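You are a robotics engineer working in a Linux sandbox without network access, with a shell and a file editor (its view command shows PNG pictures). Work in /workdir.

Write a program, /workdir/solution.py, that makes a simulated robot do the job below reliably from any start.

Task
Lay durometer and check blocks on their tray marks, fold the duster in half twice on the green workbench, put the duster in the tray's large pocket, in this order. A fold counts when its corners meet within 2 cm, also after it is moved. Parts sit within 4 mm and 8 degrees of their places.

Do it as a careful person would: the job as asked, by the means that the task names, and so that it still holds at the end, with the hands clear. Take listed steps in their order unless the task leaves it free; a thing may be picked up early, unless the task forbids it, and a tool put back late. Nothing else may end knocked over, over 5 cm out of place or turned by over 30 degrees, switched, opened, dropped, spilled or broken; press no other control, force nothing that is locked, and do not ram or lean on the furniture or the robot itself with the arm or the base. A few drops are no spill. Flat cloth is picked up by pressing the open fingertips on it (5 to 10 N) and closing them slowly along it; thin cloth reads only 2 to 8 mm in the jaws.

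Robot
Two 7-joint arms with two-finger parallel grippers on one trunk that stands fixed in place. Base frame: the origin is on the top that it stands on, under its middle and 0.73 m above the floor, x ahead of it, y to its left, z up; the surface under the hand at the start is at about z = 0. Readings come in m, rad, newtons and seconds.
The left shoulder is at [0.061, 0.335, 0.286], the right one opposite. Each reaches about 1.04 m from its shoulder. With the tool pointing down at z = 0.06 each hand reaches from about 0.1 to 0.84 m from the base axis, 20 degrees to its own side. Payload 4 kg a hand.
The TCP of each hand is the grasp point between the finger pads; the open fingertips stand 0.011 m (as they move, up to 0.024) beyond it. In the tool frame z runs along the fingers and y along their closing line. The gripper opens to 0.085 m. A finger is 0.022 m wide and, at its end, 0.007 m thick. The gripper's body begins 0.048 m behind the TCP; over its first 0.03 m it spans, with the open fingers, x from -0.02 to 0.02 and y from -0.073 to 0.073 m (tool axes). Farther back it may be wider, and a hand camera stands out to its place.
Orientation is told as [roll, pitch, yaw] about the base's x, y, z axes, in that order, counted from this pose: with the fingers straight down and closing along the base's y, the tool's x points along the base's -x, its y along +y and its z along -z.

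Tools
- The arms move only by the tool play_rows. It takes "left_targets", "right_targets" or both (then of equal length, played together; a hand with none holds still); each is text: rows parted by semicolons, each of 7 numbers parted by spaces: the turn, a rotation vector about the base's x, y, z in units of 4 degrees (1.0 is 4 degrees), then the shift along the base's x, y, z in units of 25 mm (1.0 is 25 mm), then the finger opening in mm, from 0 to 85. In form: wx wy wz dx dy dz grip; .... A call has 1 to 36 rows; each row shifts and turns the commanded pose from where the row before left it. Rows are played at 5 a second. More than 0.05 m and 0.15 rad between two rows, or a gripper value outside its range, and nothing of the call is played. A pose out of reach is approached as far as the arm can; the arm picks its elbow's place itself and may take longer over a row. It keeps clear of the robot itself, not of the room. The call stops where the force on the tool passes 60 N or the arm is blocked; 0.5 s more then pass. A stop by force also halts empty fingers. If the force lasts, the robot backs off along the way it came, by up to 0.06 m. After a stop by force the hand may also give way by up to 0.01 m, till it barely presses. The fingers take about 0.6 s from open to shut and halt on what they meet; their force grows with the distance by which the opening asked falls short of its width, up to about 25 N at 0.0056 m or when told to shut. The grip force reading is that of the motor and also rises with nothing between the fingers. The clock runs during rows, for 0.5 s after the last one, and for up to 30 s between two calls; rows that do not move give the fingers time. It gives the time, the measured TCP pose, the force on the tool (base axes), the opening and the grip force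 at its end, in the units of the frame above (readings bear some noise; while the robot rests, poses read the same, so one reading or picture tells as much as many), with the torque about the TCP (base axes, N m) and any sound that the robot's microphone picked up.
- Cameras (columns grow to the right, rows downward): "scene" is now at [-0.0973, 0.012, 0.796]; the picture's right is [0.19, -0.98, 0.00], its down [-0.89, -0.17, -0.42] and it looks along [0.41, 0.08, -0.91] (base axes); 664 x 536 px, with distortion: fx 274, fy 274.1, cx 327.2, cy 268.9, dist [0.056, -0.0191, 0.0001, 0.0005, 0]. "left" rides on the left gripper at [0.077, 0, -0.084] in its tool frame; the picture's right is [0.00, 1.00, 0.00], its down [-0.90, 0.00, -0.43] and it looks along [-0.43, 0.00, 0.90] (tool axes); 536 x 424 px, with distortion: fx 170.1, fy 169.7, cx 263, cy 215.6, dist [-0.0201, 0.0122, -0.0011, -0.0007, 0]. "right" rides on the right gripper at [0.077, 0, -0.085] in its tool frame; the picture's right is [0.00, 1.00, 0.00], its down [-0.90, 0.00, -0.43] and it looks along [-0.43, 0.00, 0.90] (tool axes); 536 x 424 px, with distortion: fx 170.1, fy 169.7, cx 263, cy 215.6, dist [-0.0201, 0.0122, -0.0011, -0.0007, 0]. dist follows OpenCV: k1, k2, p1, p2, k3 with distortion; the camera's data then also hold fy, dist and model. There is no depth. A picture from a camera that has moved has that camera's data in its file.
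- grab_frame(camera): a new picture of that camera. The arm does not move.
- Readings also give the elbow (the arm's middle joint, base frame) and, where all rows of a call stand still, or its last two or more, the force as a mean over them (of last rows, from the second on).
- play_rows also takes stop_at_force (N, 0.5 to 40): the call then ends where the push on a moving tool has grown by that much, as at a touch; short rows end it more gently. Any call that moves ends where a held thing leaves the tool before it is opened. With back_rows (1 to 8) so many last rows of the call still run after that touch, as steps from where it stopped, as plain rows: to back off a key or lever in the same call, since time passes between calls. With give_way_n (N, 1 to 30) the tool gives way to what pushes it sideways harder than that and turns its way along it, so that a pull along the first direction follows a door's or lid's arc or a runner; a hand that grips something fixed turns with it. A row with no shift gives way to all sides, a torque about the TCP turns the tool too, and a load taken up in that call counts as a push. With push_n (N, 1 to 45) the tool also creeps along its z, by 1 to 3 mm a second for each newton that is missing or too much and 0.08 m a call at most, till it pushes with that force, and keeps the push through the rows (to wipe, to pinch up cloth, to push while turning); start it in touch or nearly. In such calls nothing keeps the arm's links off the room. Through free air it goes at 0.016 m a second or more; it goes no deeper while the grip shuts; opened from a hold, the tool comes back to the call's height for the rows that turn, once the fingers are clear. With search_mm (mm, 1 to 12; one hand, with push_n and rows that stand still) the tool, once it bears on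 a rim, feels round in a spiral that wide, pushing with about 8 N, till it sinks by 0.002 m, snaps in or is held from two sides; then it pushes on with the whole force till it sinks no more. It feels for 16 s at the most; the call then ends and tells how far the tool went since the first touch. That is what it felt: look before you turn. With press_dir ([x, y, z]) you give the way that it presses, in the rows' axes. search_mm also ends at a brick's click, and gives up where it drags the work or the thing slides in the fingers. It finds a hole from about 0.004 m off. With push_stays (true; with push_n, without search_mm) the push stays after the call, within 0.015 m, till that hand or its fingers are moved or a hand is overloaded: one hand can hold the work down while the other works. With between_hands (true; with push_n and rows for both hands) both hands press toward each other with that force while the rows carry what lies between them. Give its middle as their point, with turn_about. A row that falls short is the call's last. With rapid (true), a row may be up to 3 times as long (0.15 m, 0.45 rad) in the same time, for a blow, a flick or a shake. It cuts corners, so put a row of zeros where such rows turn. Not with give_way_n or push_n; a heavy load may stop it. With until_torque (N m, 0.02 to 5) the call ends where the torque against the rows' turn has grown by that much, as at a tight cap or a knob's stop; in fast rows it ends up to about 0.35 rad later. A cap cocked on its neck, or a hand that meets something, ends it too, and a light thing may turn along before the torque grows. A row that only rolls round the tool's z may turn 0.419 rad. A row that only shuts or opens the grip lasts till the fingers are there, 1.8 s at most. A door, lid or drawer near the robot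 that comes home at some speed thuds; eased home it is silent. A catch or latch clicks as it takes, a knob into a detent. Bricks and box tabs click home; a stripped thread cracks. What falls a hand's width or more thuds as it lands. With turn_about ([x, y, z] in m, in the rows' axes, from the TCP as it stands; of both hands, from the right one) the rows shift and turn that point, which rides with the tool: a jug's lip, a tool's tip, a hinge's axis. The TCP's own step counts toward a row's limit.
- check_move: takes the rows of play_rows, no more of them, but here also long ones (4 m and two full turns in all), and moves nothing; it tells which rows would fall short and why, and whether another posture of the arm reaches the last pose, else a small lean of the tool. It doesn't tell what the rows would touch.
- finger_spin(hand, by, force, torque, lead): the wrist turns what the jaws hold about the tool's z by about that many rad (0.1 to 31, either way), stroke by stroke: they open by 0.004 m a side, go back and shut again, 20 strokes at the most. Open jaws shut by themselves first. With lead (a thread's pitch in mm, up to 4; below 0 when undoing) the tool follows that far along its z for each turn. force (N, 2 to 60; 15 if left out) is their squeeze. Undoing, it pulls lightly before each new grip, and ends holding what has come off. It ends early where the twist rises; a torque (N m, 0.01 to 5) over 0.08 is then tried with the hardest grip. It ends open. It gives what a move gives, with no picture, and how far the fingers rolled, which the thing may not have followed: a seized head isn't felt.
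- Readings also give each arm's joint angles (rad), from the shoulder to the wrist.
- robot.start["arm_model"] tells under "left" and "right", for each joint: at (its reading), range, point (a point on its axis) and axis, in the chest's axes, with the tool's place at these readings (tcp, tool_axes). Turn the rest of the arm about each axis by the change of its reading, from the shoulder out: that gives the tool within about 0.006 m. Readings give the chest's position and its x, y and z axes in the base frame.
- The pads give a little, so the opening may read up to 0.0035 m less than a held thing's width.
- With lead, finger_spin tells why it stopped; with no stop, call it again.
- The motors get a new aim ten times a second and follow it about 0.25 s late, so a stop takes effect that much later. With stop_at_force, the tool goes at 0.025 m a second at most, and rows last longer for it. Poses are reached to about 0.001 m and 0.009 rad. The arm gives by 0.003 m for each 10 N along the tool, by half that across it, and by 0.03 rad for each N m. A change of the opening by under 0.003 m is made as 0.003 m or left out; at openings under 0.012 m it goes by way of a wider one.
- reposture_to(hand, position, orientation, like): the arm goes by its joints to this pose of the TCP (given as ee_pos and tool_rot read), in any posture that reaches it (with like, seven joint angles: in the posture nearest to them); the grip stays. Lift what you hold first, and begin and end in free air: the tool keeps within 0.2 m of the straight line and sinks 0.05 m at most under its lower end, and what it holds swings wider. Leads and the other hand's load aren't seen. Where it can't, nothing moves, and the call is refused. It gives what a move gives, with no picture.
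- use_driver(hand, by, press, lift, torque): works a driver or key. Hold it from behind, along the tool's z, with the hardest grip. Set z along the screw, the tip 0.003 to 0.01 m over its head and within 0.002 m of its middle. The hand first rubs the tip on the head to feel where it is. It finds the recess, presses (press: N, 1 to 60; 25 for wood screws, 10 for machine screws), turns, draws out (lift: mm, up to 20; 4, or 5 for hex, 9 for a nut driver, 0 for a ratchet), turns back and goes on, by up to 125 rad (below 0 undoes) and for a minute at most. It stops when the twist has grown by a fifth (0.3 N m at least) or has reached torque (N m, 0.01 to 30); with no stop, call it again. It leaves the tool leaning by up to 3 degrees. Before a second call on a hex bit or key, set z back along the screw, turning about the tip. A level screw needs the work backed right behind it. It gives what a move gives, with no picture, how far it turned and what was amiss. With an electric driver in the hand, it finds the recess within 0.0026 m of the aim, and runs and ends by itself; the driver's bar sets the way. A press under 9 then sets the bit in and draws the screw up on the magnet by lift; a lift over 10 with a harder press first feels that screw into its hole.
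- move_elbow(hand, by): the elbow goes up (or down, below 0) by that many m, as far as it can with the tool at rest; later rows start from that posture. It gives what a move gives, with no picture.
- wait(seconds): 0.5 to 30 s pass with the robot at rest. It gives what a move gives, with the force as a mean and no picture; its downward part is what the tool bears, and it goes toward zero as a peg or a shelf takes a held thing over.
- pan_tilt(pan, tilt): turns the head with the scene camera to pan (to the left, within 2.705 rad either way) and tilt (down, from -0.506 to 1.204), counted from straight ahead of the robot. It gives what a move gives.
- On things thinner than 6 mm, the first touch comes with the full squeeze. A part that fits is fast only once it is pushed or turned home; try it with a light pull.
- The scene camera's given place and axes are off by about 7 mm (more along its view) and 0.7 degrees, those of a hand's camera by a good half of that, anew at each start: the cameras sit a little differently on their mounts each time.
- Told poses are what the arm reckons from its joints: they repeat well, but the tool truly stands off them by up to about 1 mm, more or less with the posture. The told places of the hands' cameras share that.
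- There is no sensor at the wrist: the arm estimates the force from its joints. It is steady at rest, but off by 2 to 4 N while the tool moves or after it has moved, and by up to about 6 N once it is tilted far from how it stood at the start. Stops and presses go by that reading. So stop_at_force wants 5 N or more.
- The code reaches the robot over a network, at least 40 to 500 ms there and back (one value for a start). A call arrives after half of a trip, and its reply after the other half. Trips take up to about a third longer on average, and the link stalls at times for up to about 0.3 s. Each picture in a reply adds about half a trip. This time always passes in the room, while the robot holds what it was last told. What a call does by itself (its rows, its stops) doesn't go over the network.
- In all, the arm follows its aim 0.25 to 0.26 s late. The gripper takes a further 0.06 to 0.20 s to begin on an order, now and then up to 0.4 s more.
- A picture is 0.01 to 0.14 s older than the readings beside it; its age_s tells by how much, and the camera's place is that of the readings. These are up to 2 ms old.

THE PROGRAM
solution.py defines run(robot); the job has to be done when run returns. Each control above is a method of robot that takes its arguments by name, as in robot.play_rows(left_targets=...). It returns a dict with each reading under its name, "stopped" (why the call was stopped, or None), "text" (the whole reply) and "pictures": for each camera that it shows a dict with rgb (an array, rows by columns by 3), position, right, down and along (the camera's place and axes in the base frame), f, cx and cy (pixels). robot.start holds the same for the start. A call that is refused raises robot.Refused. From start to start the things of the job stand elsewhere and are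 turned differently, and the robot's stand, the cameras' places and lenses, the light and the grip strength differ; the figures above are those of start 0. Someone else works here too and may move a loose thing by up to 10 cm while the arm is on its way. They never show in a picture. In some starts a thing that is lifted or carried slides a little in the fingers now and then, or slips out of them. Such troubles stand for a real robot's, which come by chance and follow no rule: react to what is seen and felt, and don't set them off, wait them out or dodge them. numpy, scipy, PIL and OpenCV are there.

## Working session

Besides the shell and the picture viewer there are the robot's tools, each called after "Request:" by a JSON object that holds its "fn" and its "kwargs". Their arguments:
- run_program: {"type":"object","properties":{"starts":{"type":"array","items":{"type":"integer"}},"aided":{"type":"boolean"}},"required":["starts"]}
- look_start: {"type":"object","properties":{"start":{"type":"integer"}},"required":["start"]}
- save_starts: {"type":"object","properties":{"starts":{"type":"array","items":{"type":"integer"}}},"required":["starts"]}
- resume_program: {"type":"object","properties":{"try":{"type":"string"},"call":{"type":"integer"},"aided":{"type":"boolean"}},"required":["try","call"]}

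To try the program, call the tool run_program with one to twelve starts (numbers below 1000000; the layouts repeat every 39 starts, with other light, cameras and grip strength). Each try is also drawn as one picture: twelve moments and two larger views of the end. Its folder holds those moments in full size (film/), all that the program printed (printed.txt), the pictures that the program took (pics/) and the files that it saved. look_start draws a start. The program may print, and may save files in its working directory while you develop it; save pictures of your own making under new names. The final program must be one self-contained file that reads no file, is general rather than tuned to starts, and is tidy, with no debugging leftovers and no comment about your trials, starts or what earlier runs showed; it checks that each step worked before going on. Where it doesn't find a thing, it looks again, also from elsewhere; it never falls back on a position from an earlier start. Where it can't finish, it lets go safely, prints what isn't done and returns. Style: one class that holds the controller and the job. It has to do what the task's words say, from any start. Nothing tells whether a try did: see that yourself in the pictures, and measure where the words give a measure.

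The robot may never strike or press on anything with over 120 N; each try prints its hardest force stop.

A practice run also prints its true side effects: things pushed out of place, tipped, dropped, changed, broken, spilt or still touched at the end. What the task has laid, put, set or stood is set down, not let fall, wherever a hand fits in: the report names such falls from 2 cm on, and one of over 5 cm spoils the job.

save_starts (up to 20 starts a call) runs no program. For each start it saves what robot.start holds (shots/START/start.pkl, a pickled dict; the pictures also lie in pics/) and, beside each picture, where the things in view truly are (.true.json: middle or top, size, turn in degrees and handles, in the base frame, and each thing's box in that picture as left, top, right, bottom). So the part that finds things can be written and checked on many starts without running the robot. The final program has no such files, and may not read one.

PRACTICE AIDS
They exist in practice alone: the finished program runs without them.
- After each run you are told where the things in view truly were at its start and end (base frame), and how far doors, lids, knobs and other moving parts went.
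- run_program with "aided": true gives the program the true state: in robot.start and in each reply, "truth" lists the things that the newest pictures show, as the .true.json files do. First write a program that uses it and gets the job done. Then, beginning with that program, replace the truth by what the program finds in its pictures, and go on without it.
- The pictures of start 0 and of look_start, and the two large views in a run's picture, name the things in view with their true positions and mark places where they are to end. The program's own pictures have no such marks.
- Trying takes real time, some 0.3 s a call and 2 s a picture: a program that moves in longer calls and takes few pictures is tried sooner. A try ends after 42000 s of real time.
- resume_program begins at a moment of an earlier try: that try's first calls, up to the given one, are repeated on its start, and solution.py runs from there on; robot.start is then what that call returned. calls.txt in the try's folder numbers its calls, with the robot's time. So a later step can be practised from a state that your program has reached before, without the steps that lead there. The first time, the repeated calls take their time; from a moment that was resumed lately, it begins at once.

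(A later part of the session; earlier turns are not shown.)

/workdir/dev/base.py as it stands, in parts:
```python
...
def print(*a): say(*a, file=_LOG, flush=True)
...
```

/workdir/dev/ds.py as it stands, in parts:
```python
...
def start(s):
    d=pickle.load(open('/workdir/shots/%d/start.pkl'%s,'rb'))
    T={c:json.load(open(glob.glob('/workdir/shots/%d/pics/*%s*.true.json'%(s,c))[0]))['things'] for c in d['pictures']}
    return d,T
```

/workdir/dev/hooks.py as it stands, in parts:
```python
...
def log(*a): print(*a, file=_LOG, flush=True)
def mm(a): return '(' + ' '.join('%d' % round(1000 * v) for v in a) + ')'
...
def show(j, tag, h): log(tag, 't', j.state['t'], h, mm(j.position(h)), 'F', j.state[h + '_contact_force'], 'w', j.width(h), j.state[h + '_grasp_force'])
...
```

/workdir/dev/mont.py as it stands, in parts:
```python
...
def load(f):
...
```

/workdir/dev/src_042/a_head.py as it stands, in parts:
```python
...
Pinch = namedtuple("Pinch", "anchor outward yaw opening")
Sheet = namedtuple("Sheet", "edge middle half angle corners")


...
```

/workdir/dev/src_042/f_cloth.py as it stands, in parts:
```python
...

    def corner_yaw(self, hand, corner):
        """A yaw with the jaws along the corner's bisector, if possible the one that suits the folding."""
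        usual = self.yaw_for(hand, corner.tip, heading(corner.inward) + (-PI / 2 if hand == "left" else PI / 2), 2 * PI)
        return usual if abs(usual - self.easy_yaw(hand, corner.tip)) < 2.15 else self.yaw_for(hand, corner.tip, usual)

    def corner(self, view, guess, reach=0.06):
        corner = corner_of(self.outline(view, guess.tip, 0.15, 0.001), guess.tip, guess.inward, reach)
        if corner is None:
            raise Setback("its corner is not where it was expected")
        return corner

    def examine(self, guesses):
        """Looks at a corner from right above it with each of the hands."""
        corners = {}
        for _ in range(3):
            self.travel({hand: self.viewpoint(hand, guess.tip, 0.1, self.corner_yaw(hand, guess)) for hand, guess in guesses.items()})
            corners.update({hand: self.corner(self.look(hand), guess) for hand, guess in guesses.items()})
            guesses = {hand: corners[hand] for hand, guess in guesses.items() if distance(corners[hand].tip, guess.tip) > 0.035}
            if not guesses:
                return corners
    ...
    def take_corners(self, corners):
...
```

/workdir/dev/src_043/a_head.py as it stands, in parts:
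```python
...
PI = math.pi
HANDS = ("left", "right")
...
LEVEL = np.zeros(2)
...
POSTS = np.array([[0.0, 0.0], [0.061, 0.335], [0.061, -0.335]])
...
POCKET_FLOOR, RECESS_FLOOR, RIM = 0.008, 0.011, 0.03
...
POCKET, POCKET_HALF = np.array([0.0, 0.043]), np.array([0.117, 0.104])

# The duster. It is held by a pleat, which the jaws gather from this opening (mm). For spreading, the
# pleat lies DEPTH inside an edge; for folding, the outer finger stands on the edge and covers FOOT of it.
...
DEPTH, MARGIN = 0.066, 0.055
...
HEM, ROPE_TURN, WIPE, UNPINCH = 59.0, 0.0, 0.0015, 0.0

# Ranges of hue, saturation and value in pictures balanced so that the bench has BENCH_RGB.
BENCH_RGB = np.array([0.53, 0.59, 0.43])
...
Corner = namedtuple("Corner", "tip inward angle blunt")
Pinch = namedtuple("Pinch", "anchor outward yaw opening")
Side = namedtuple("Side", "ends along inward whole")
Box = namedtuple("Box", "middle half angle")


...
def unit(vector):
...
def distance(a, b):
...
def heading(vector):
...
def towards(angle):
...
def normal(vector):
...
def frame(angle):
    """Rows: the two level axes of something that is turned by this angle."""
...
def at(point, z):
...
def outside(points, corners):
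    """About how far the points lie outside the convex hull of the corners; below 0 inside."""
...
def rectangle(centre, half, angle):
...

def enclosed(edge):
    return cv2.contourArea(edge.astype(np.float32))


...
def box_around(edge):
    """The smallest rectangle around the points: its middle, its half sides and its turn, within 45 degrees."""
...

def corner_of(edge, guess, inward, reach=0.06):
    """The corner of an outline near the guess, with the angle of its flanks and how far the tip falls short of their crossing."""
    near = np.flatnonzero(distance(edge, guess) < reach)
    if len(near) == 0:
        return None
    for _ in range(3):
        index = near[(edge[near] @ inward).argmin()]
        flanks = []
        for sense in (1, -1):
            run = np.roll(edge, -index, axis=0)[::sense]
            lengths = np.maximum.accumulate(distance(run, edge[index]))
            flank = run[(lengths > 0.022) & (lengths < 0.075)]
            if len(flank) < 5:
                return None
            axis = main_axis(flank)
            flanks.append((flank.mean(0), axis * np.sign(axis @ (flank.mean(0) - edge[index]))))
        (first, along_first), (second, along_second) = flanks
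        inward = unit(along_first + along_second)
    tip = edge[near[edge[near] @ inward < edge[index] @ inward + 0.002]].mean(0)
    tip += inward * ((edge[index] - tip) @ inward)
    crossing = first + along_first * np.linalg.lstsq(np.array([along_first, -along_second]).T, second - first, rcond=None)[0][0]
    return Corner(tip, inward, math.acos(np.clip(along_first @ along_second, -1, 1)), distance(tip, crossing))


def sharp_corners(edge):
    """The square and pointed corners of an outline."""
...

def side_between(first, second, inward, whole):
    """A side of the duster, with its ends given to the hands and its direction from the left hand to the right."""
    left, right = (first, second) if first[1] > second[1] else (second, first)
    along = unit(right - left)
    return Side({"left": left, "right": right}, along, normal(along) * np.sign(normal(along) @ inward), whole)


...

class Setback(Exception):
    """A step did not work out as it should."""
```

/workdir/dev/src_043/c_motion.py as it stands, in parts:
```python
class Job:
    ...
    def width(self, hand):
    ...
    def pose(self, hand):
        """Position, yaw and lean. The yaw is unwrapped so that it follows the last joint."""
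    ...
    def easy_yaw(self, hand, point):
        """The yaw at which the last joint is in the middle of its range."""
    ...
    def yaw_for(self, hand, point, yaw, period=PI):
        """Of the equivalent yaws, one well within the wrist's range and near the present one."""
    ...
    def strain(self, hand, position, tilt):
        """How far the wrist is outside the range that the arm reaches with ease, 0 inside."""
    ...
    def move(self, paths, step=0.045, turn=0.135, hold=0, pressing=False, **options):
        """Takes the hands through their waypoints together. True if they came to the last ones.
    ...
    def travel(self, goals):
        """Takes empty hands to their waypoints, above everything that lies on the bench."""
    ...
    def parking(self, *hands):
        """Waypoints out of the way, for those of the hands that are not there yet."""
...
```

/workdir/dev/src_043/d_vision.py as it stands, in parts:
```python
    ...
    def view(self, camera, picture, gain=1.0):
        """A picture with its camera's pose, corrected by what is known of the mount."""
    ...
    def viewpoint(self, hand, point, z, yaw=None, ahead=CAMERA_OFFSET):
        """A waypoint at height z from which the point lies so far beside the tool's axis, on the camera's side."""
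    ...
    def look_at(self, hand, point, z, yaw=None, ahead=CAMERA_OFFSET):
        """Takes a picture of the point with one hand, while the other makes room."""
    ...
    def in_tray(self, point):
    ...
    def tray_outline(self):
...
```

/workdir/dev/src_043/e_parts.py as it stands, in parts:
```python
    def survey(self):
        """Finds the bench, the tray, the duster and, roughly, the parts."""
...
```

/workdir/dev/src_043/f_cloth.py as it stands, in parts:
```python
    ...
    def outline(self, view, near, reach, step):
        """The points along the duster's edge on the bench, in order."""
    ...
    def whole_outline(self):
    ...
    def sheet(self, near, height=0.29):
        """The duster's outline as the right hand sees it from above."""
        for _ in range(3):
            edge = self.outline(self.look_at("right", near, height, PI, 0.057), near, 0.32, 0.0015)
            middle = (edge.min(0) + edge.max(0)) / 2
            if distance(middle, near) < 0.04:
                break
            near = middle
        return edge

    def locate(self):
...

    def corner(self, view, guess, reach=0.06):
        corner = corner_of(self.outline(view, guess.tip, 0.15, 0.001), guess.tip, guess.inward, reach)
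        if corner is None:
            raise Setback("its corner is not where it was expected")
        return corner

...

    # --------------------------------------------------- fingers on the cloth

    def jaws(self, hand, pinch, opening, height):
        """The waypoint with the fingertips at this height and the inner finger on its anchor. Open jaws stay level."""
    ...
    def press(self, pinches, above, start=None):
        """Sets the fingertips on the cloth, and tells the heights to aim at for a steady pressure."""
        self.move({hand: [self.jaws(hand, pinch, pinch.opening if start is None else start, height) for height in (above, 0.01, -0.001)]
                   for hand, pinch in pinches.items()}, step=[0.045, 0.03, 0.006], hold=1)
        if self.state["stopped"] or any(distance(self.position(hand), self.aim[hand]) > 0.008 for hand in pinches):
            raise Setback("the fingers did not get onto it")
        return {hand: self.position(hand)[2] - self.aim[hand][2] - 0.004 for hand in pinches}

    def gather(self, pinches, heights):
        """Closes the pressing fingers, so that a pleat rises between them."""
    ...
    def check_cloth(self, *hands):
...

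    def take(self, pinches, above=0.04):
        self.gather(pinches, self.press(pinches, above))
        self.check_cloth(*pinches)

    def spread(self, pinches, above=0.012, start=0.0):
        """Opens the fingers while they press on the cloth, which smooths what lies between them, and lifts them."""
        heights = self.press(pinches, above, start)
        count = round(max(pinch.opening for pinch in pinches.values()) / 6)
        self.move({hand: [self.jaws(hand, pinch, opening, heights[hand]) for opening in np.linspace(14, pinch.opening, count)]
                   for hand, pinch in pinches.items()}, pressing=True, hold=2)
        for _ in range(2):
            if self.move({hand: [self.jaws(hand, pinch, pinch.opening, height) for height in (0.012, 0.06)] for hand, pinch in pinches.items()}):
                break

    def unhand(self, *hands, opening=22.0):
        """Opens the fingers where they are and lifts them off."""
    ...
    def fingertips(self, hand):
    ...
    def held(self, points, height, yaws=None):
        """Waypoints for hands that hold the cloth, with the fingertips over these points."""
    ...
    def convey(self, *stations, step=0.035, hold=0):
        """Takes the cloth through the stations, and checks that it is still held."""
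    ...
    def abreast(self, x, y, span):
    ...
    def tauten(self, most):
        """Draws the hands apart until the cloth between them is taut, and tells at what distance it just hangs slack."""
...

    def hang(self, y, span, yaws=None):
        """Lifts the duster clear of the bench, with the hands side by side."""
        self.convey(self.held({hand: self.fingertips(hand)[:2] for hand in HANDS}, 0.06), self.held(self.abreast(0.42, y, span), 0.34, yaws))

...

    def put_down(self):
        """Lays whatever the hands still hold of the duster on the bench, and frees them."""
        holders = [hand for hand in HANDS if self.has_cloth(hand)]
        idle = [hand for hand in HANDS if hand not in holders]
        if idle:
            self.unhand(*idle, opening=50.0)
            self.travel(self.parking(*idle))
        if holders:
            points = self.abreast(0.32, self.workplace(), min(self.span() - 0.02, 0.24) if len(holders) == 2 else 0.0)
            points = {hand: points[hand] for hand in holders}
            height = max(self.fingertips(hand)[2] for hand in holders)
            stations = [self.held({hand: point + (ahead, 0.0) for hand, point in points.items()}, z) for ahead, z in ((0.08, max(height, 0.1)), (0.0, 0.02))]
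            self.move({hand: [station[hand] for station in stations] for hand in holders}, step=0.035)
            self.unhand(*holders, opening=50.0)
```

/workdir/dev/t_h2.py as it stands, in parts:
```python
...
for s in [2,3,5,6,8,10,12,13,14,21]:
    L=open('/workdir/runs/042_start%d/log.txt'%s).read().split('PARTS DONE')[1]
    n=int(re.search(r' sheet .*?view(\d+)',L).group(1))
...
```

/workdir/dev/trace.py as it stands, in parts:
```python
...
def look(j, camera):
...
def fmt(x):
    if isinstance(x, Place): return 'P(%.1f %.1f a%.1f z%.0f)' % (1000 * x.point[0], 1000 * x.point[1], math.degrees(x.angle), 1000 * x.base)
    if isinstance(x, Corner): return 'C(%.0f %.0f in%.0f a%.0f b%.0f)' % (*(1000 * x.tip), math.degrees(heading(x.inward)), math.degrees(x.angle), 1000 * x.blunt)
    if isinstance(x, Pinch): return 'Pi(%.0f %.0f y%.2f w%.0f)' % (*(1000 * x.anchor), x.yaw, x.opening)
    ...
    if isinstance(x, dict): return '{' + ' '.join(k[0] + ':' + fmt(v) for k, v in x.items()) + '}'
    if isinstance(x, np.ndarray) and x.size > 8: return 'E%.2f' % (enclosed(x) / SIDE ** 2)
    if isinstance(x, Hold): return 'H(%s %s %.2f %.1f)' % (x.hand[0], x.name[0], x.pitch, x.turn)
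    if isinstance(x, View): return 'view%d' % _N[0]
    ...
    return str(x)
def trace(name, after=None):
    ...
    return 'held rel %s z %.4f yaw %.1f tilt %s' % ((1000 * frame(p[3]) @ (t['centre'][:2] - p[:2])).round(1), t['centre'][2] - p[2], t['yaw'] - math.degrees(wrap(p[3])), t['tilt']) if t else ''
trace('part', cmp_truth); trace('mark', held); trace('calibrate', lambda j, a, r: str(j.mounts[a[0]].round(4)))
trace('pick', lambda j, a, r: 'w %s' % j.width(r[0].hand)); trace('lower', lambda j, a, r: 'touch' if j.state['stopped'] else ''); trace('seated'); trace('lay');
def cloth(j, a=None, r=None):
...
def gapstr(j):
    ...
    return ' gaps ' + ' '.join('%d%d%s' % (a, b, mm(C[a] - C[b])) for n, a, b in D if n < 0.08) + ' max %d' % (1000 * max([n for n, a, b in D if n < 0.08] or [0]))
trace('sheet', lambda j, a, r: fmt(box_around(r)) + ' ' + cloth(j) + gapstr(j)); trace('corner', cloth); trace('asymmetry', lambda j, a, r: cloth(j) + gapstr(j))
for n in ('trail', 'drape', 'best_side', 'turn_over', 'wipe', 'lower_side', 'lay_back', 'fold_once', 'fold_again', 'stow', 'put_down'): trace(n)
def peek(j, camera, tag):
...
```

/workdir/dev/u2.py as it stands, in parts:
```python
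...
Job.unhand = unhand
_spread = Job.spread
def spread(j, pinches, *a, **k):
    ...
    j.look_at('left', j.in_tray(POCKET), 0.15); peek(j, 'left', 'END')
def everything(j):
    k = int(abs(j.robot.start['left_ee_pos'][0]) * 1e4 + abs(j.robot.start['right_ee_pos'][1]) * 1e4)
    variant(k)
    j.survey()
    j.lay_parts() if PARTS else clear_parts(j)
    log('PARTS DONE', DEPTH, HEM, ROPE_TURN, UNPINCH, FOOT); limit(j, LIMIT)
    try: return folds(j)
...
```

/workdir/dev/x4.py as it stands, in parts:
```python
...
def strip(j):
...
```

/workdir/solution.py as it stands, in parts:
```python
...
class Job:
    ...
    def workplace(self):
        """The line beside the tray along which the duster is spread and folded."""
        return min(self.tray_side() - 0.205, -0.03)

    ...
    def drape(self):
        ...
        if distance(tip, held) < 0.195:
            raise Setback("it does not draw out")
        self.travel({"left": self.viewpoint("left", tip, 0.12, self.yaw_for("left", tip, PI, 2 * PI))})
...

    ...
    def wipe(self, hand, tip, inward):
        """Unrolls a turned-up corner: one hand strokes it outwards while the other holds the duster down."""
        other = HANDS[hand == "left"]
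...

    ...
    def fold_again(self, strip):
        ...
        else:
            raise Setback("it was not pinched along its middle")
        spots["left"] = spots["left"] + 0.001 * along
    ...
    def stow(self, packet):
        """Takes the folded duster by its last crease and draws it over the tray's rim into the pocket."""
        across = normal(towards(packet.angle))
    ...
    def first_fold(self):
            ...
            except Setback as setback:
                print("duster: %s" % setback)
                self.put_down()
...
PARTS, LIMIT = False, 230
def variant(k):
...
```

View /workdir/v/a.png

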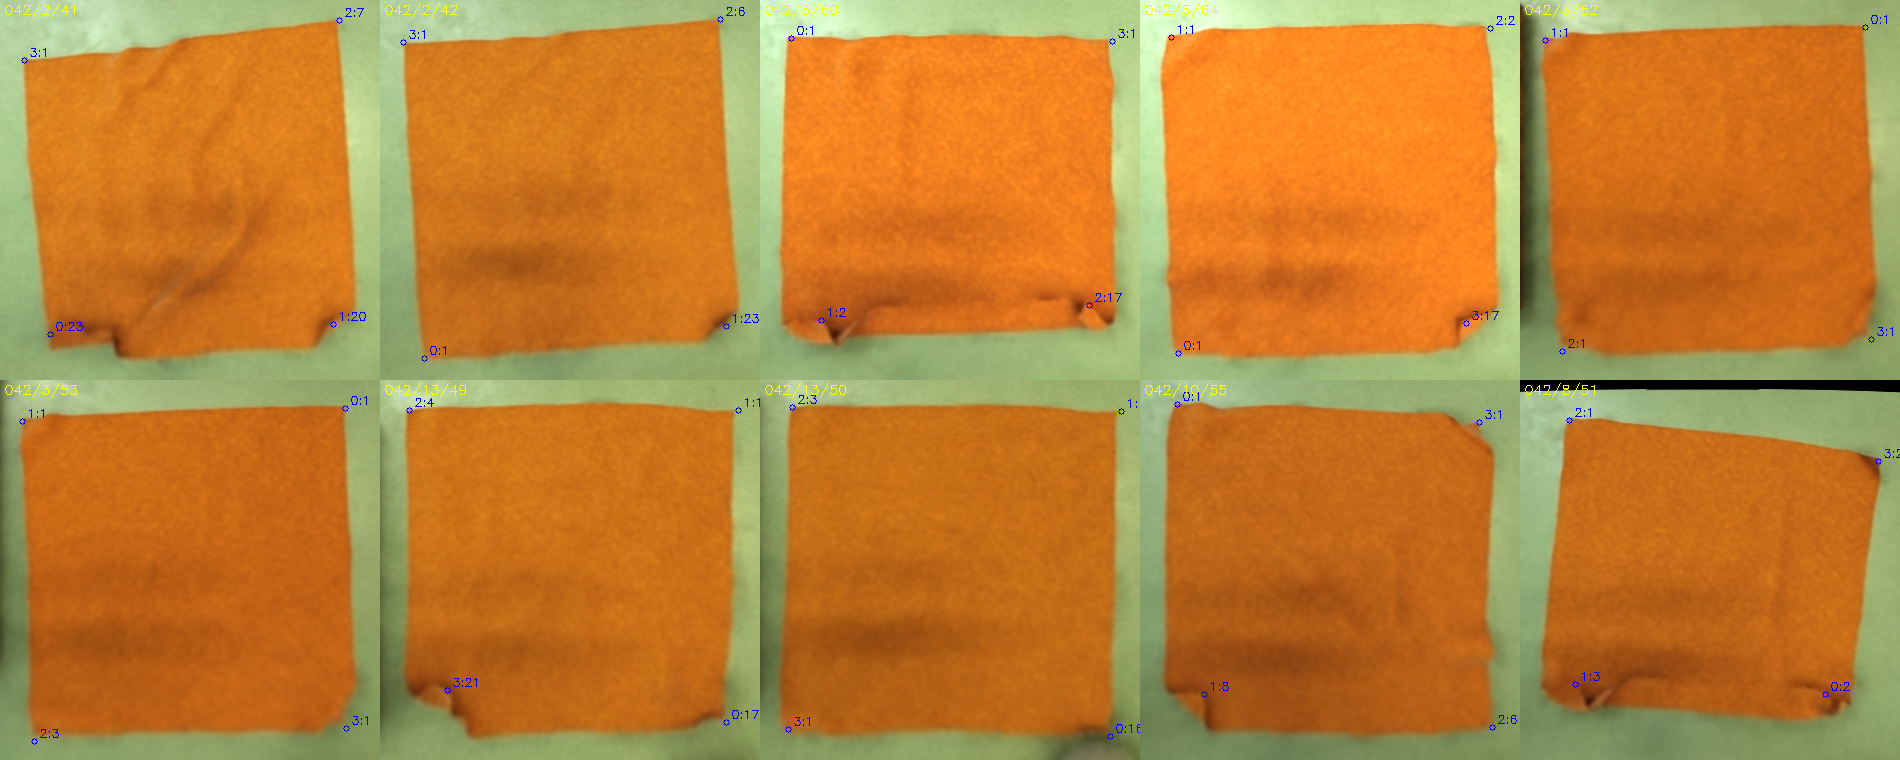

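```bash
cd /workdir; python3 - <<'EOF'
p='/workdir/src/a_head.py'; s=open(p).read()
a=s.index("# The duster. It is held"); b=s.index("# Ranges of hue")
s=s[:a]+'''# The duster. It is held by a pleat, which the jaws gather from an opening (mm): NIP at a corner,
# where the outer finger covers FOOT of the tip, and PLEAT along a fold.
SIDE = 0.33
NIP, PLEAT, FOOT = 52.0, 59.0, 0.004
HANG_TURN, WIPE, RELEASE = 0.25, 0.003, 0.025

'''+s[b:]
s=s.replace('''Side = namedtuple("Side", "ends along inward whole")
Box = namedtuple("Box", "middle half angle")
''','''Sheet = namedtuple("Sheet", "edge middle half angle corners")
''')
a=s.index("def enclosed(edge)"); b=s.index("def corner_of")
s=s[:a]+'''def share(edge):
    """Which share of the spread duster's area an outline encloses."""
    return cv2.contourArea(edge.astype(np.float32)) / SIDE ** 2


def sheet_of(edge):
    """The rectangle that fits an outline best. Its corners run from far left by near left to far right."""
    middle, sides, degrees = cv2.minAreaRect(edge.astype(np.float32))
    quarters = round(degrees / 90)
    fit = least_squares(lambda x: outside(edge, rectangle(x[:2], x[2:4], x[4])),
                        [*middle, *np.roll(sides, quarters) / 2, math.radians(degrees - 90 * quarters)],
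                        x_scale=[1, 1, 1, 1, 6], loss="cauchy", f_scale=0.002).x
    middle, half, angle = fit[:2], fit[2:4], fit[4]
    return Sheet(edge, middle, half, angle, [Corner(tip, towards(angle + (2 * k - 3) * PI / 4), PI / 2, distance(edge, tip).min())
                                             for k, tip in enumerate(rectangle(middle, half, angle))])


'''+s[b:]
a=s.index("def side_between"); b=s.index("class Setback")
s=s[:a]+'''def straight_sides(edge):
    """Pairs of corners with a straight edge between them, of which one is pointed, and that edge's length."""
    steps, sides = np.arange(0.01, SIDE, 0.01), []
    for corner in sharp_corners(edge):
        for sense in (1, -1):
            flank = towards(heading(corner.inward) + sense * corner.angle / 2)
            for reach in (0.14, 0.22):
                flank = unit(edge[distance(edge, corner.tip + reach * flank).argmin()] - corner.tip)
            gaps = distance((corner.tip + steps[:, None] * flank)[:, None], edge).min(1)
            length = steps[np.argmax(np.append(gaps[:-1] > 0.012, True))]
            inward, end = towards(heading(flank) - sense * 3 * PI / 4), corner.tip + SIDE * flank
            tip = edge[distance(edge, end).argmin()]
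            sides.append((corner, Corner(tip, inward, PI / 2, distance(tip, end)), length))
    return sides


'''+s[b:]
open(p,'w').write(s)

p='/workdir/src/f_cloth.py'; s=open(p).read()
s=s.replace('''        """The duster's outline as the right hand sees it from above."""''','''        """The duster as the right hand sees it from above."""''')
s=s.replace('''            near = middle
        return edge
''','''            near = middle
        return sheet_of(edge)
''')
a=s.index("    def corner(self, view"); b=s.index("    # --------------------------------------------------- fingers")
s=s[:a]+'''    def corner_yaw(self, hand, corner):
        return self.yaw_for(hand, corner.tip, heading(corner.inward) + (PI if hand == "right" else -PI) / 2, 2 * PI)

    def examine(self, guesses):
        """Looks at a corner from right above it with each of the hands."""
        corners = {}
        for _ in range(3):
            self.travel({hand: self.viewpoint(hand, guess.tip, 0.1, self.corner_yaw(hand, guess)) for hand, guess in guesses.items()})
            for hand, guess in guesses.items():
                corner = corner_of(self.outline(self.look(hand), guess.tip, 0.15, 0.001), guess.tip, guess.inward)
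                if corner is None:
                    raise Setback("its corner is not where it was expected")
                corners[hand] = corner if corner.inward @ guess.inward > 0.85 else corner._replace(inward=guess.inward)
            guesses = {hand: corners[hand] for hand, guess in guesses.items() if distance(corners[hand].tip, guess.tip) > 0.035}
            if not guesses:
                return corners
        raise Setback("it does not lie still")

'''+s[b:]
s=s.replace('''    def spread(self, pinches, above=0.012, start=0.0):
        """Opens the fingers while they press on the cloth, which smooths what lies between them, and lifts them."""
        heights = self.press(pinches, above, start)
''','''    def take_corners(self, guesses):
        """Pinches a corner with each of the hands, and does it again farther in where the hold is thin."""
        for more in (0.0, 0.008):
            pinches = {hand: Pinch(corner.tip + (FOOT + more + NIP / 1000) * corner.inward, -corner.inward, self.corner_yaw(hand, corner), NIP)
                       for hand, corner in self.examine(guesses).items()}
            self.gather(pinches, self.press(pinches, 0.04))
            thin = {hand: pinch for hand, pinch in pinches.items() if self.width(hand) < 0.0013}
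            if more or not thin:
                break
            self.spread(thin)
            guesses = {hand: guesses[hand] for hand in thin}
        self.check_cloth(*pinches)

    def spread(self, pinches):
        """Opens the fingers while they press on the cloth, which smooths the pleat between them, and lifts them."""
        heights = self.press(pinches, 0.002, 0.0)
''')
s=s.replace('''    def take(self, pinches, above=0.04):
        self.gather(pinches, self.press(pinches, above))
        self.check_cloth(*pinches)

''','')
s=s.replace("for height in (above, 0.01, -0.001)]","for height in (above, min(above, 0.01), -0.001)]")
a=s.index("    def hang(self"); b=s.index("    def put_down")
s=s[:a]+'''    def hang(self, y, span, height, yaws=None):
        """Lifts the duster clear of the bench, with the hands side by side."""
        self.convey(self.held({hand: self.fingertips(hand)[:2] for hand in HANDS}, 0.06), self.held(self.abreast(0.42, y, span), height, yaws))

    def over_edge(self, y, span, length):
        """Stations that draw the hanging duster in over the bench's far edge, so that no corner tucks itself under."""
        return [self.held(self.abreast(self.far_edge + ahead, y, span), height)
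                for ahead, height in ((0.05, length + 0.05), (0.05, 0.8 * length - 0.01), (-0.07, 0.55 * length))]

'''+s[b:]
open(p,'w').write(s)
EOF
cat > src/g_unfold.py <<'EOF'

    # ------------------------------------------------------------- unfolding

    def tray_side(self):
        return self.tray_outline()[:, 1].min()

    def workplace(self):
        """The line beside the tray along which the duster is spread and folded."""
        return min(self.tray_side() - 0.205, -0.03)

    def bother(self, hand, spot):
        """How hard it is for the hand to pinch here; from 1 on it can't."""
        return (30 * self.strain(hand, at(spot, 0.02), LEVEL) + (distance(spot, POSTS[0]) < 0.16) + (spot[0] > self.far_edge - 0.035)
                + (outside(spot, self.tray_outline()) < 0.045))

    def trail(self, edge, liking):
        """The right hand lifts the heap by the point of its edge that is liked best and drags it out. Gives the corner that trails."""
        inwards = np.array([unit(edge.mean(0) - point) for point in edge])
        spots = edge + 0.025 * inwards
        best = np.argmax([like - self.bother("right", spot) for like, spot in zip(liking, spots)])
        pinches = {"right": Pinch(spots[best], LEVEL, self.yaw_for("right", spots[best], heading(inwards[best]) + PI / 2), NIP)}
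        self.travel({"right": self.jaws("right", pinches["right"], NIP, 0.1), **self.parking("left")})
        self.gather(pinches, self.press(pinches, 0.07))
        start = np.array([0.36, min(self.tray_side() + 0.02, 0.12)])
        end = np.array([0.36, max(start[1] - 0.5, -0.42)])
        yaw = {"right": self.yaw_for("right", start, PI, 2 * PI)}
        self.convey(self.held({"right": spots[best]}, 0.12), self.held({"right": start}, 0.46, yaw), hold=3)
        self.convey(self.held({"right": (start + end) / 2}, 0.25), self.held({"right": end}, 0.02))
        edge = self.whole_outline()
        tip = edge[distance(edge, end).argmax()]
        return Corner(tip, unit(end - tip), 0.0, 0.0)

    def draw_out(self, edge):
        """Drags the heap out, if need be again by a point near its end, until it is long enough for two hands."""
        liking = distance(edge, edge.mean(0))
        for _ in range(3):
            end = self.trail(edge, liking)
            if distance(end.tip, self.fingertips("right")) > 0.255:
                return end
            self.unhand("right", opening=50.0)
            edge = self.sheet(end.tip + 0.1 * end.inward, 0.22).edge
            liking = -np.abs(distance(edge, end.tip) - 0.075)
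        raise Setback("it does not draw out")

    def drape(self, end):
        """The left hand takes the trailing corner too, and both lay the duster out. Gives the corner that trails then."""
        self.take_corners({"left": end})
        left = np.array([min(self.far_edge - 0.3, 0.25), min(self.tray_side() - 0.07, 0.06)])
        self.hang(left[1] - 0.15, self.span() - 0.01, 0.34)
        span = self.tauten(0.43) - 0.004
        lag = min(0.31 - left[0], span / 2)
        line = unit((lag, -math.sqrt(span ** 2 - lag ** 2)))
        self.convey(*self.over_edge(left[1] - span / 2, span, 0.26), self.held({"left": left, "right": left + span * line}, 0.02))
        self.unhand("right", opening=40.0)
        near = left + 0.18 * (line + normal(line))
        self.travel({"right": self.viewpoint("right", near, 0.22, PI, 0.057)})
        edge = self.outline(self.look("right"), near, 0.3, 0.0015)
        return Corner(edge[(edge @ normal(line) - (distance(edge, left) > SIDE - 0.01)).argmax()], -normal(line), 0.0, 0.0)

    def lay_flat(self, span=None):
        """The hands hold two corners of a side. They hang the duster up and lay it down towards the robot."""
        y, near = self.workplace(), min(self.far_edge - 0.32, 0.25)

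        def yaws(turn):
            return {hand: self.yaw_for(hand, (0.35, y), sense * turn * PI, 2 * PI) for hand, sense in zip(HANDS, (1, -1))}

        self.hang(y, span or 0.2, 0.35, yaws(HANG_TURN))
        span = span or self.tauten(0.256)
        self.convey(*self.over_edge(y, span, SIDE - 0.035), self.held(self.abreast(near + 0.06, y, span), 0.04, yaws(0.25)),
                    self.held(self.abreast(near, y, span), 0.015))
        self.unhand(*HANDS, opening=30.0)
        return self.sheet(np.array([near + SIDE / 2 - 0.035, y]))

    def best_side(self, edge):
        """The two corners by which the duster is best taken next, if any show."""
        options = []
        for first, second, length in straight_sides(edge):
            corners = dict(zip(HANDS, (first, second) if normal(second.tip - first.tip) @ first.inward < 0 else (second, first)))
            cost = 10 * second.blunt + 3 * (SIDE - length)
            for hand, corner in corners.items():
                twist = abs(self.corner_yaw(hand, corner) - self.easy_yaw(hand, corner.tip))
                cost += self.bother(hand, corner.tip + 0.04 * corner.inward) + 0.1 * twist + (twist > 2.2)
            options.append((cost + 2 * (corners["left"].tip[1] < corners["right"].tip[1]), corners))
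        cost, corners = min(options, key=lambda option: option[0], default=(np.inf, None))
        return corners if cost < 1.4 else None

    def wipe(self, corner, middle):
        """Unrolls a turned-up corner: one hand strokes it outwards while the other holds the duster down."""
        hand, other = HANDS if corner.tip[1] > middle[1] else HANDS[::-1]
        spot = middle + 0.05 * corner.inward + (0.0, 0.05 if other == "left" else -0.05)
        pin = Pinch(spot, LEVEL, self.yaw_for(other, spot, PI, 2 * PI), 40.0)
        stroke = Pinch(corner.tip + 0.115 * corner.inward, LEVEL, self.yaw_for(hand, corner.tip, heading(corner.inward) + PI / 2), 0.0)
        self.travel({hand: self.jaws(hand, stroke, 0.0, 0.07), other: self.jaws(other, pin, pin.opening, 0.07)})
        heights = self.press({hand: stroke, other: pin}, 0.04)
        path = [self.jaws(hand, stroke._replace(anchor=corner.tip + inside * corner.inward), 0.0, heights[hand] + lift)
                for inside, lift in ((0.115, WIPE), (0.075, WIPE), (0.035, WIPE), (-0.005, WIPE), (-0.025, 0.06))]
        self.move({hand: path, other: [self.jaws(other, pin, pin.opening, heights[other] - 0.002)]}, step=0.015, pressing=True)
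        self.move({other: self.jaws(other, pin, pin.opening, 0.06)}, step=0.03)

    def smooth(self, sheet):
        """Wipes the blunt corners of a duster that is nearly spread."""
        wiped = []
        for _ in range(2):
            short = 2 * sheet.half[0] < SIDE - 0.015
            blunt = [k for k, corner in enumerate(sheet.corners) if k not in wiped and (corner.blunt > 0.011 or short and k in (1, 2))]
            if not blunt or share(sheet.edge) < 0.75:
                break
            for k in blunt:
                self.wipe(sheet.corners[k], sheet.middle)
            sheet, wiped = self.sheet(sheet.middle), wiped + blunt
        return sheet

    def spread_out(self):
        """Gets the duster to lie flat and square, with four pointed corners."""
        sheet, turns = None, 0
        for attempt in range(12):
            try:
                sheet = self.smooth(sheet or self.locate())
                if (np.abs(2 * sheet.half - SIDE).max() < 0.015 and abs(sheet.angle) < 0.3
                        and max(corner.blunt for corner in sheet.corners) < 0.013 + 0.001 * attempt):
                    return sheet
                corners = self.best_side(sheet.edge) if share(sheet.edge) > 0.42 + 0.15 * min(turns, 3) else None
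                if corners:
                    self.take_corners(corners)
                    sheet, turns = self.lay_flat(min(self.span() - 0.003, 0.25) if self.span() > 0.24 else None), turns + 1
                else:
                    self.take_corners({"right": self.drape(self.draw_out(sheet.edge))})
                    sheet, turns = self.lay_flat(), 0
            except Setback as setback:
                print("duster: %s" % setback)
                self.put_down()
                sheet = None
        raise Setback("the duster is not spread out")
EOF
cat > src/h_fold.py <<'EOF'

    # --------------------------------------------------------------- folding

    def lopsided(self, hand, inward):
        """By how much the duster is longer on the one side of the hand than on the other, to the left of this direction."""
        tips = self.fingertips(hand)[:2]
        local = (self.outline(self.look(hand), tips, 0.22, 0.001) - tips) @ frame(heading(inward)).T
        ends = local[(local[:, 0] > 0.015) & (local[:, 0] < 0.06), 1]
        if len(ends) < 40:
            raise Setback("it is not under the hand")
        return np.percentile(ends, 85) + np.percentile(ends, 15)

    def take_middle(self, pinches, thinnest):
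        """Pinches both ends of a line, such that the duster is equally long on either side of it."""
        line = unit(pinches["right"].anchor - pinches["left"].anchor)
        inwards, biases = {"left": line, "right": -line}, dict.fromkeys(HANDS, 0.0)
        for _ in range(4):
            self.move({hand: self.jaws(hand, pinch, PLEAT, 0.06) for hand, pinch in pinches.items()}, hold=1)
            for hand, pinch in pinches.items():
                shift = self.lopsided(hand, inwards[hand]) / 2 + biases[hand]
                pinches[hand] = pinch._replace(anchor=pinch.anchor + shift * normal(inwards[hand]))
            heights = self.press(pinches, 0.03)
            for hands in (["right"], ["left"]) if thinnest > 0.002 else [HANDS]:
                self.gather({hand: pinches[hand] for hand in hands}, heights)
            offsets = {hand: self.lopsided(hand, inwards[hand]) for hand in HANDS}
            if all(thinnest < self.width(hand) < 0.014 and abs(offsets[hand]) < 0.013 for hand in HANDS):
                return
            biases = {hand: np.clip(biases[hand] + offsets[hand] / 6, -0.008, 0.008) for hand in HANDS}
            self.spread(pinches)
        raise Setback("it was not pinched along its middle")

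    def fold_once(self, sheet):
        """Lifts the duster along its middle so that it doubles, and lays it down towards the robot."""
        across = normal(towards(sheet.angle))
        spots = {hand: sheet.middle + sense * (sheet.half[1] - 0.016) * across for hand, sense in zip(HANDS, (1, -1))}
        turns = {"left": PI / 2, "right": -PI / 2}
        pinches = {hand: Pinch(spots[hand], LEVEL, self.yaw_for(hand, spots[hand], sheet.angle + turns[hand], 2 * PI), PLEAT) for hand in HANDS}
        self.travel({hand: self.jaws(hand, pinch, PLEAT, 0.06) for hand, pinch in pinches.items()})
        self.take_middle(pinches, 0.0013)
        y, span, crease = self.workplace(), self.span() - 0.002, min(self.far_edge - 0.21, 0.31)
        self.hang(y, span, 0.19, {hand: pinch.yaw - sheet.angle for hand, pinch in pinches.items()})
        self.convey(*self.over_edge(y, span, 0.135), self.held(self.abreast(crease + 0.05, y, span), RELEASE))
        self.lay_over({hand: np.array([-1.0, 0.0]) for hand in HANDS})
        return self.sheet(np.array([crease + SIDE / 4, y]), 0.2)

    def lay_over(self, forwards):
        """Lets go of the pleats, and tips them over with the trailing finger."""
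        tips = {hand: self.fingertips(hand)[:2] for hand in forwards}
        height = min(self.fingertips(hand)[2] for hand in forwards)
        yaws = {hand: self.pose(hand)[3] for hand in forwards}
        self.move({hand: [self.jaws(hand, Pinch(tips[hand] + ahead * forward, LEVEL, yaws[hand], 0.0), 30.0, z)
                          for ahead, z in ((0.0, height), (0.035, height - 0.004), (0.055, height - 0.018), (0.055, 0.07))]
                   for hand, forward in forwards.items()}, step=0.015)

    def fold_again(self, strip):
        """Lifts the strip along its middle so that it doubles, and lays it down towards the tray."""
        along = towards(strip.angle)
        spots = {"left": strip.middle + along * (strip.half[0] - 0.14), "right": strip.middle + along * (strip.half[0] - 0.025)}
        pinches = {hand: Pinch(spots[hand], LEVEL, self.yaw_for(hand, spots[hand], strip.angle + turn, 2 * PI), PLEAT)
                   for hand, turn in zip(HANDS, (0.0, PI))}
        self.travel({hand: self.jaws(hand, pinch._replace(anchor=pinch.anchor + 0.06 * sense * normal(along)), PLEAT, 0.08)
                     for (hand, pinch), sense in zip(pinches.items(), (1, -1))})
        self.take_middle(pinches, 0.003)
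        spots = {hand: self.fingertips(hand)[:2] + 0.001 * along * (hand == "left") for hand in HANDS}

        def station(shift, height):
            return self.held({hand: spot + shift * normal(along) for hand, spot in spots.items()}, height)

        self.convey(station(0.0, 0.05), station(-0.03, 0.12), station(-0.08, 0.17), step=0.03, hold=2)
        self.convey(station(-0.08, 0.15), station(-0.04, 0.12), station(0.09, 0.025), station(0.11, 0.008), step=0.025)
        self.unhand(*HANDS, opening=30.0)
        return self.sheet(strip.middle + 0.035 * normal(along), 0.15)

    def stow(self, packet):
        """Takes the folded duster by its last crease and draws it over the tray's rim into the pocket."""
        across = normal(towards(packet.angle))
        crease = packet.middle + across * packet.half[1]
        pinch = Pinch(crease - 0.012 * across, LEVEL, self.yaw_for("left", crease, packet.angle + PI, 2 * PI), 44.0)
        self.travel({"left": self.jaws("left", pinch, pinch.opening, 0.08), **self.parking("right")})
        self.move({"left": [self.jaws("left", pinch, opening, height) for opening, height in ((44.0, 0.04), (44.0, 0.005), (0.0, 0.005))]}, step=0.02, hold=2)
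        self.check_cloth("left")
        pocket, rim_side = self.in_tray(POCKET), self.tray_side()
        yaw = {"left": self.yaw_for("left", pocket, PI, 2 * PI)}
        self.convey(self.held({"left": pinch.anchor + 0.01 * across}, 0.03), self.held({"left": (pocket[0], rim_side - 0.01)}, 0.07, yaw),
                    self.held({"left": pocket}, 0.06), self.held({"left": pocket + (0.0, 0.07)}, POCKET_FLOOR + 0.012), step=0.025)
        self.unhand("left", opening=30.0)
EOF
python3 - <<'EOF'
import re
p='/workdir/dev/trace.py'; s=open(p).read()
s=re.sub(r"    if isinstance\(x, Side\).*\n.*\n","""    if isinstance(x, Sheet): return 'S(%s %s a%.0f b%s E%.2f)' % (mm(x.middle), mm(2 * x.half), math.degrees(x.angle), mm([c.blunt for c in x.corners]), share(x.edge))\n""",s)
s=s.replace("(enclosed(x) / SIDE ** 2)","share(x)")
s=s.replace("fmt(box_around(r)) + ' ' + cloth(j) + gapstr(j)); trace('corner', cloth); trace('asymmetry', lambda j, a, r: cloth(j) + gapstr(j))","cloth(j) + gapstr(j)); trace('examine', cloth); trace('lopsided', lambda j, a, r: cloth(j))")
s=s.replace("('trail', 'drape', 'best_side', 'turn_over', 'wipe', 'lower_side', 'lay_back', 'fold_once', 'fold_again', 'stow', 'put_down')","('trail', 'drape', 'best_side', 'wipe', 'spread_out', 'fold_once', 'fold_again', 'stow', 'put_down')")
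open(p,'w').write(s)
p='/workdir/dev/u2.py'; s=open(p).read()
a=s.index("_spread = Job.spread"); b=s.index("def everything")
s=s[:a]+'''_over = Job.lay_over
def lay_over(j, *a):
    peek(j, 'left', 'before over'); _over(j, *a)
Job.lay_over = lay_over
def folds(j):
    j.stow(j.fold_again(j.fold_once(j.spread_out())))
    j.look_at('left', j.in_tray(POCKET), 0.15); peek(j, 'left', 'END')
'''+s[b:]
s=s.replace("log('PARTS DONE', DEPTH, HEM, ROPE_TURN, UNPINCH, FOOT)","log('PARTS DONE', variant(k))").replace("    variant(k)\n","")
s=s.replace("    j.survey()\n","    j.survey()\n    if not PARTS: j.mounts.update({h: np.array(v) for h, v in MOUNTS[k].items()})\n")
open(p,'w').write(s)
# mounts
import glob,pickle
M={}
for d in sorted(glob.glob('/workdir/runs/042_start*')):
    n=int(d.split('start')[1]); st=pickle.load(open('/workdir/shots/%d/start.pkl'%n,'rb'))
    k=int(abs(st['left_ee_pos'][0]) * 1e4 + abs(st['right_ee_pos'][1]) * 1e4); m={}
    for l in open(d+'/log.txt'):
        if ' calibrate ' in l: m[l.split('[')[1].split()[0]]=[float(v) for v in l.split('None [')[1].split(']')[0].split()]
    M[k]=m; print(n,k,k%2,k//2%2,list(m))
open('/workdir/dev/u2.py','a').write('MOUNTS = %r\n'%M)
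EOF
cat > dev/cl.sh <<'EOF'
#!/bin/bash
# cl.sh run start... : cloth part of the log, compact
r=$1; shift
for s in "$@"; do echo "== $s"; sed -n '/PARTS DONE/,$p' /workdir/runs/${r}_start$s/log.txt | grep -v '^  File\|^    [a-z~^]\|^Traceback\|^     \|peek before\|^$\|reposture\|Enough\|whole_outline\|put_down' | sed -E -e 's/ -> None//; s/\[\{[^]]*Pi\([^]]*\]//; s/\[S\([^]]*\]//; s/ F\[[^]]*\]//g; s/(examine|sheet|trail|drape) \[.*\] -> /\1 /; s/ open [0-9.]*//; s/l\(4[12][0-9] 4[34][0-9] 2[12][0-9]\) w[0-9.]*//; s/lopsided \[([lr])[^>]*> /lop \1 /; s/^([0-9]+ lop [^v]*view[0-9]+).*/\1/; s/^([0-9]+ (spread_out|fold_once|fold_again)) +->.*/\1/' | grep -v "${X:-zzz}" | cut -c1-${W:-200}; done
EOF
```

```text
10 6221 1 0 ['left', 'right']
11 7113 1 0 ['left', 'right']
12 6975 1 1 ['left', 'right']
13 8983 1 1 ['left', 'right']
14 7383 1 1 ['left', 'right']
2 5458 0 1 ['left', 'right']
21 8931 1 1 ['left', 'right']
3 9849 1 0 ['left', 'right']
36 10459 1 1 ['left']
5 7514 0 1 ['left', 'right']
6 10234 0 1 ['left', 'right']
8 7441 1 0 ['left', 'right']
```

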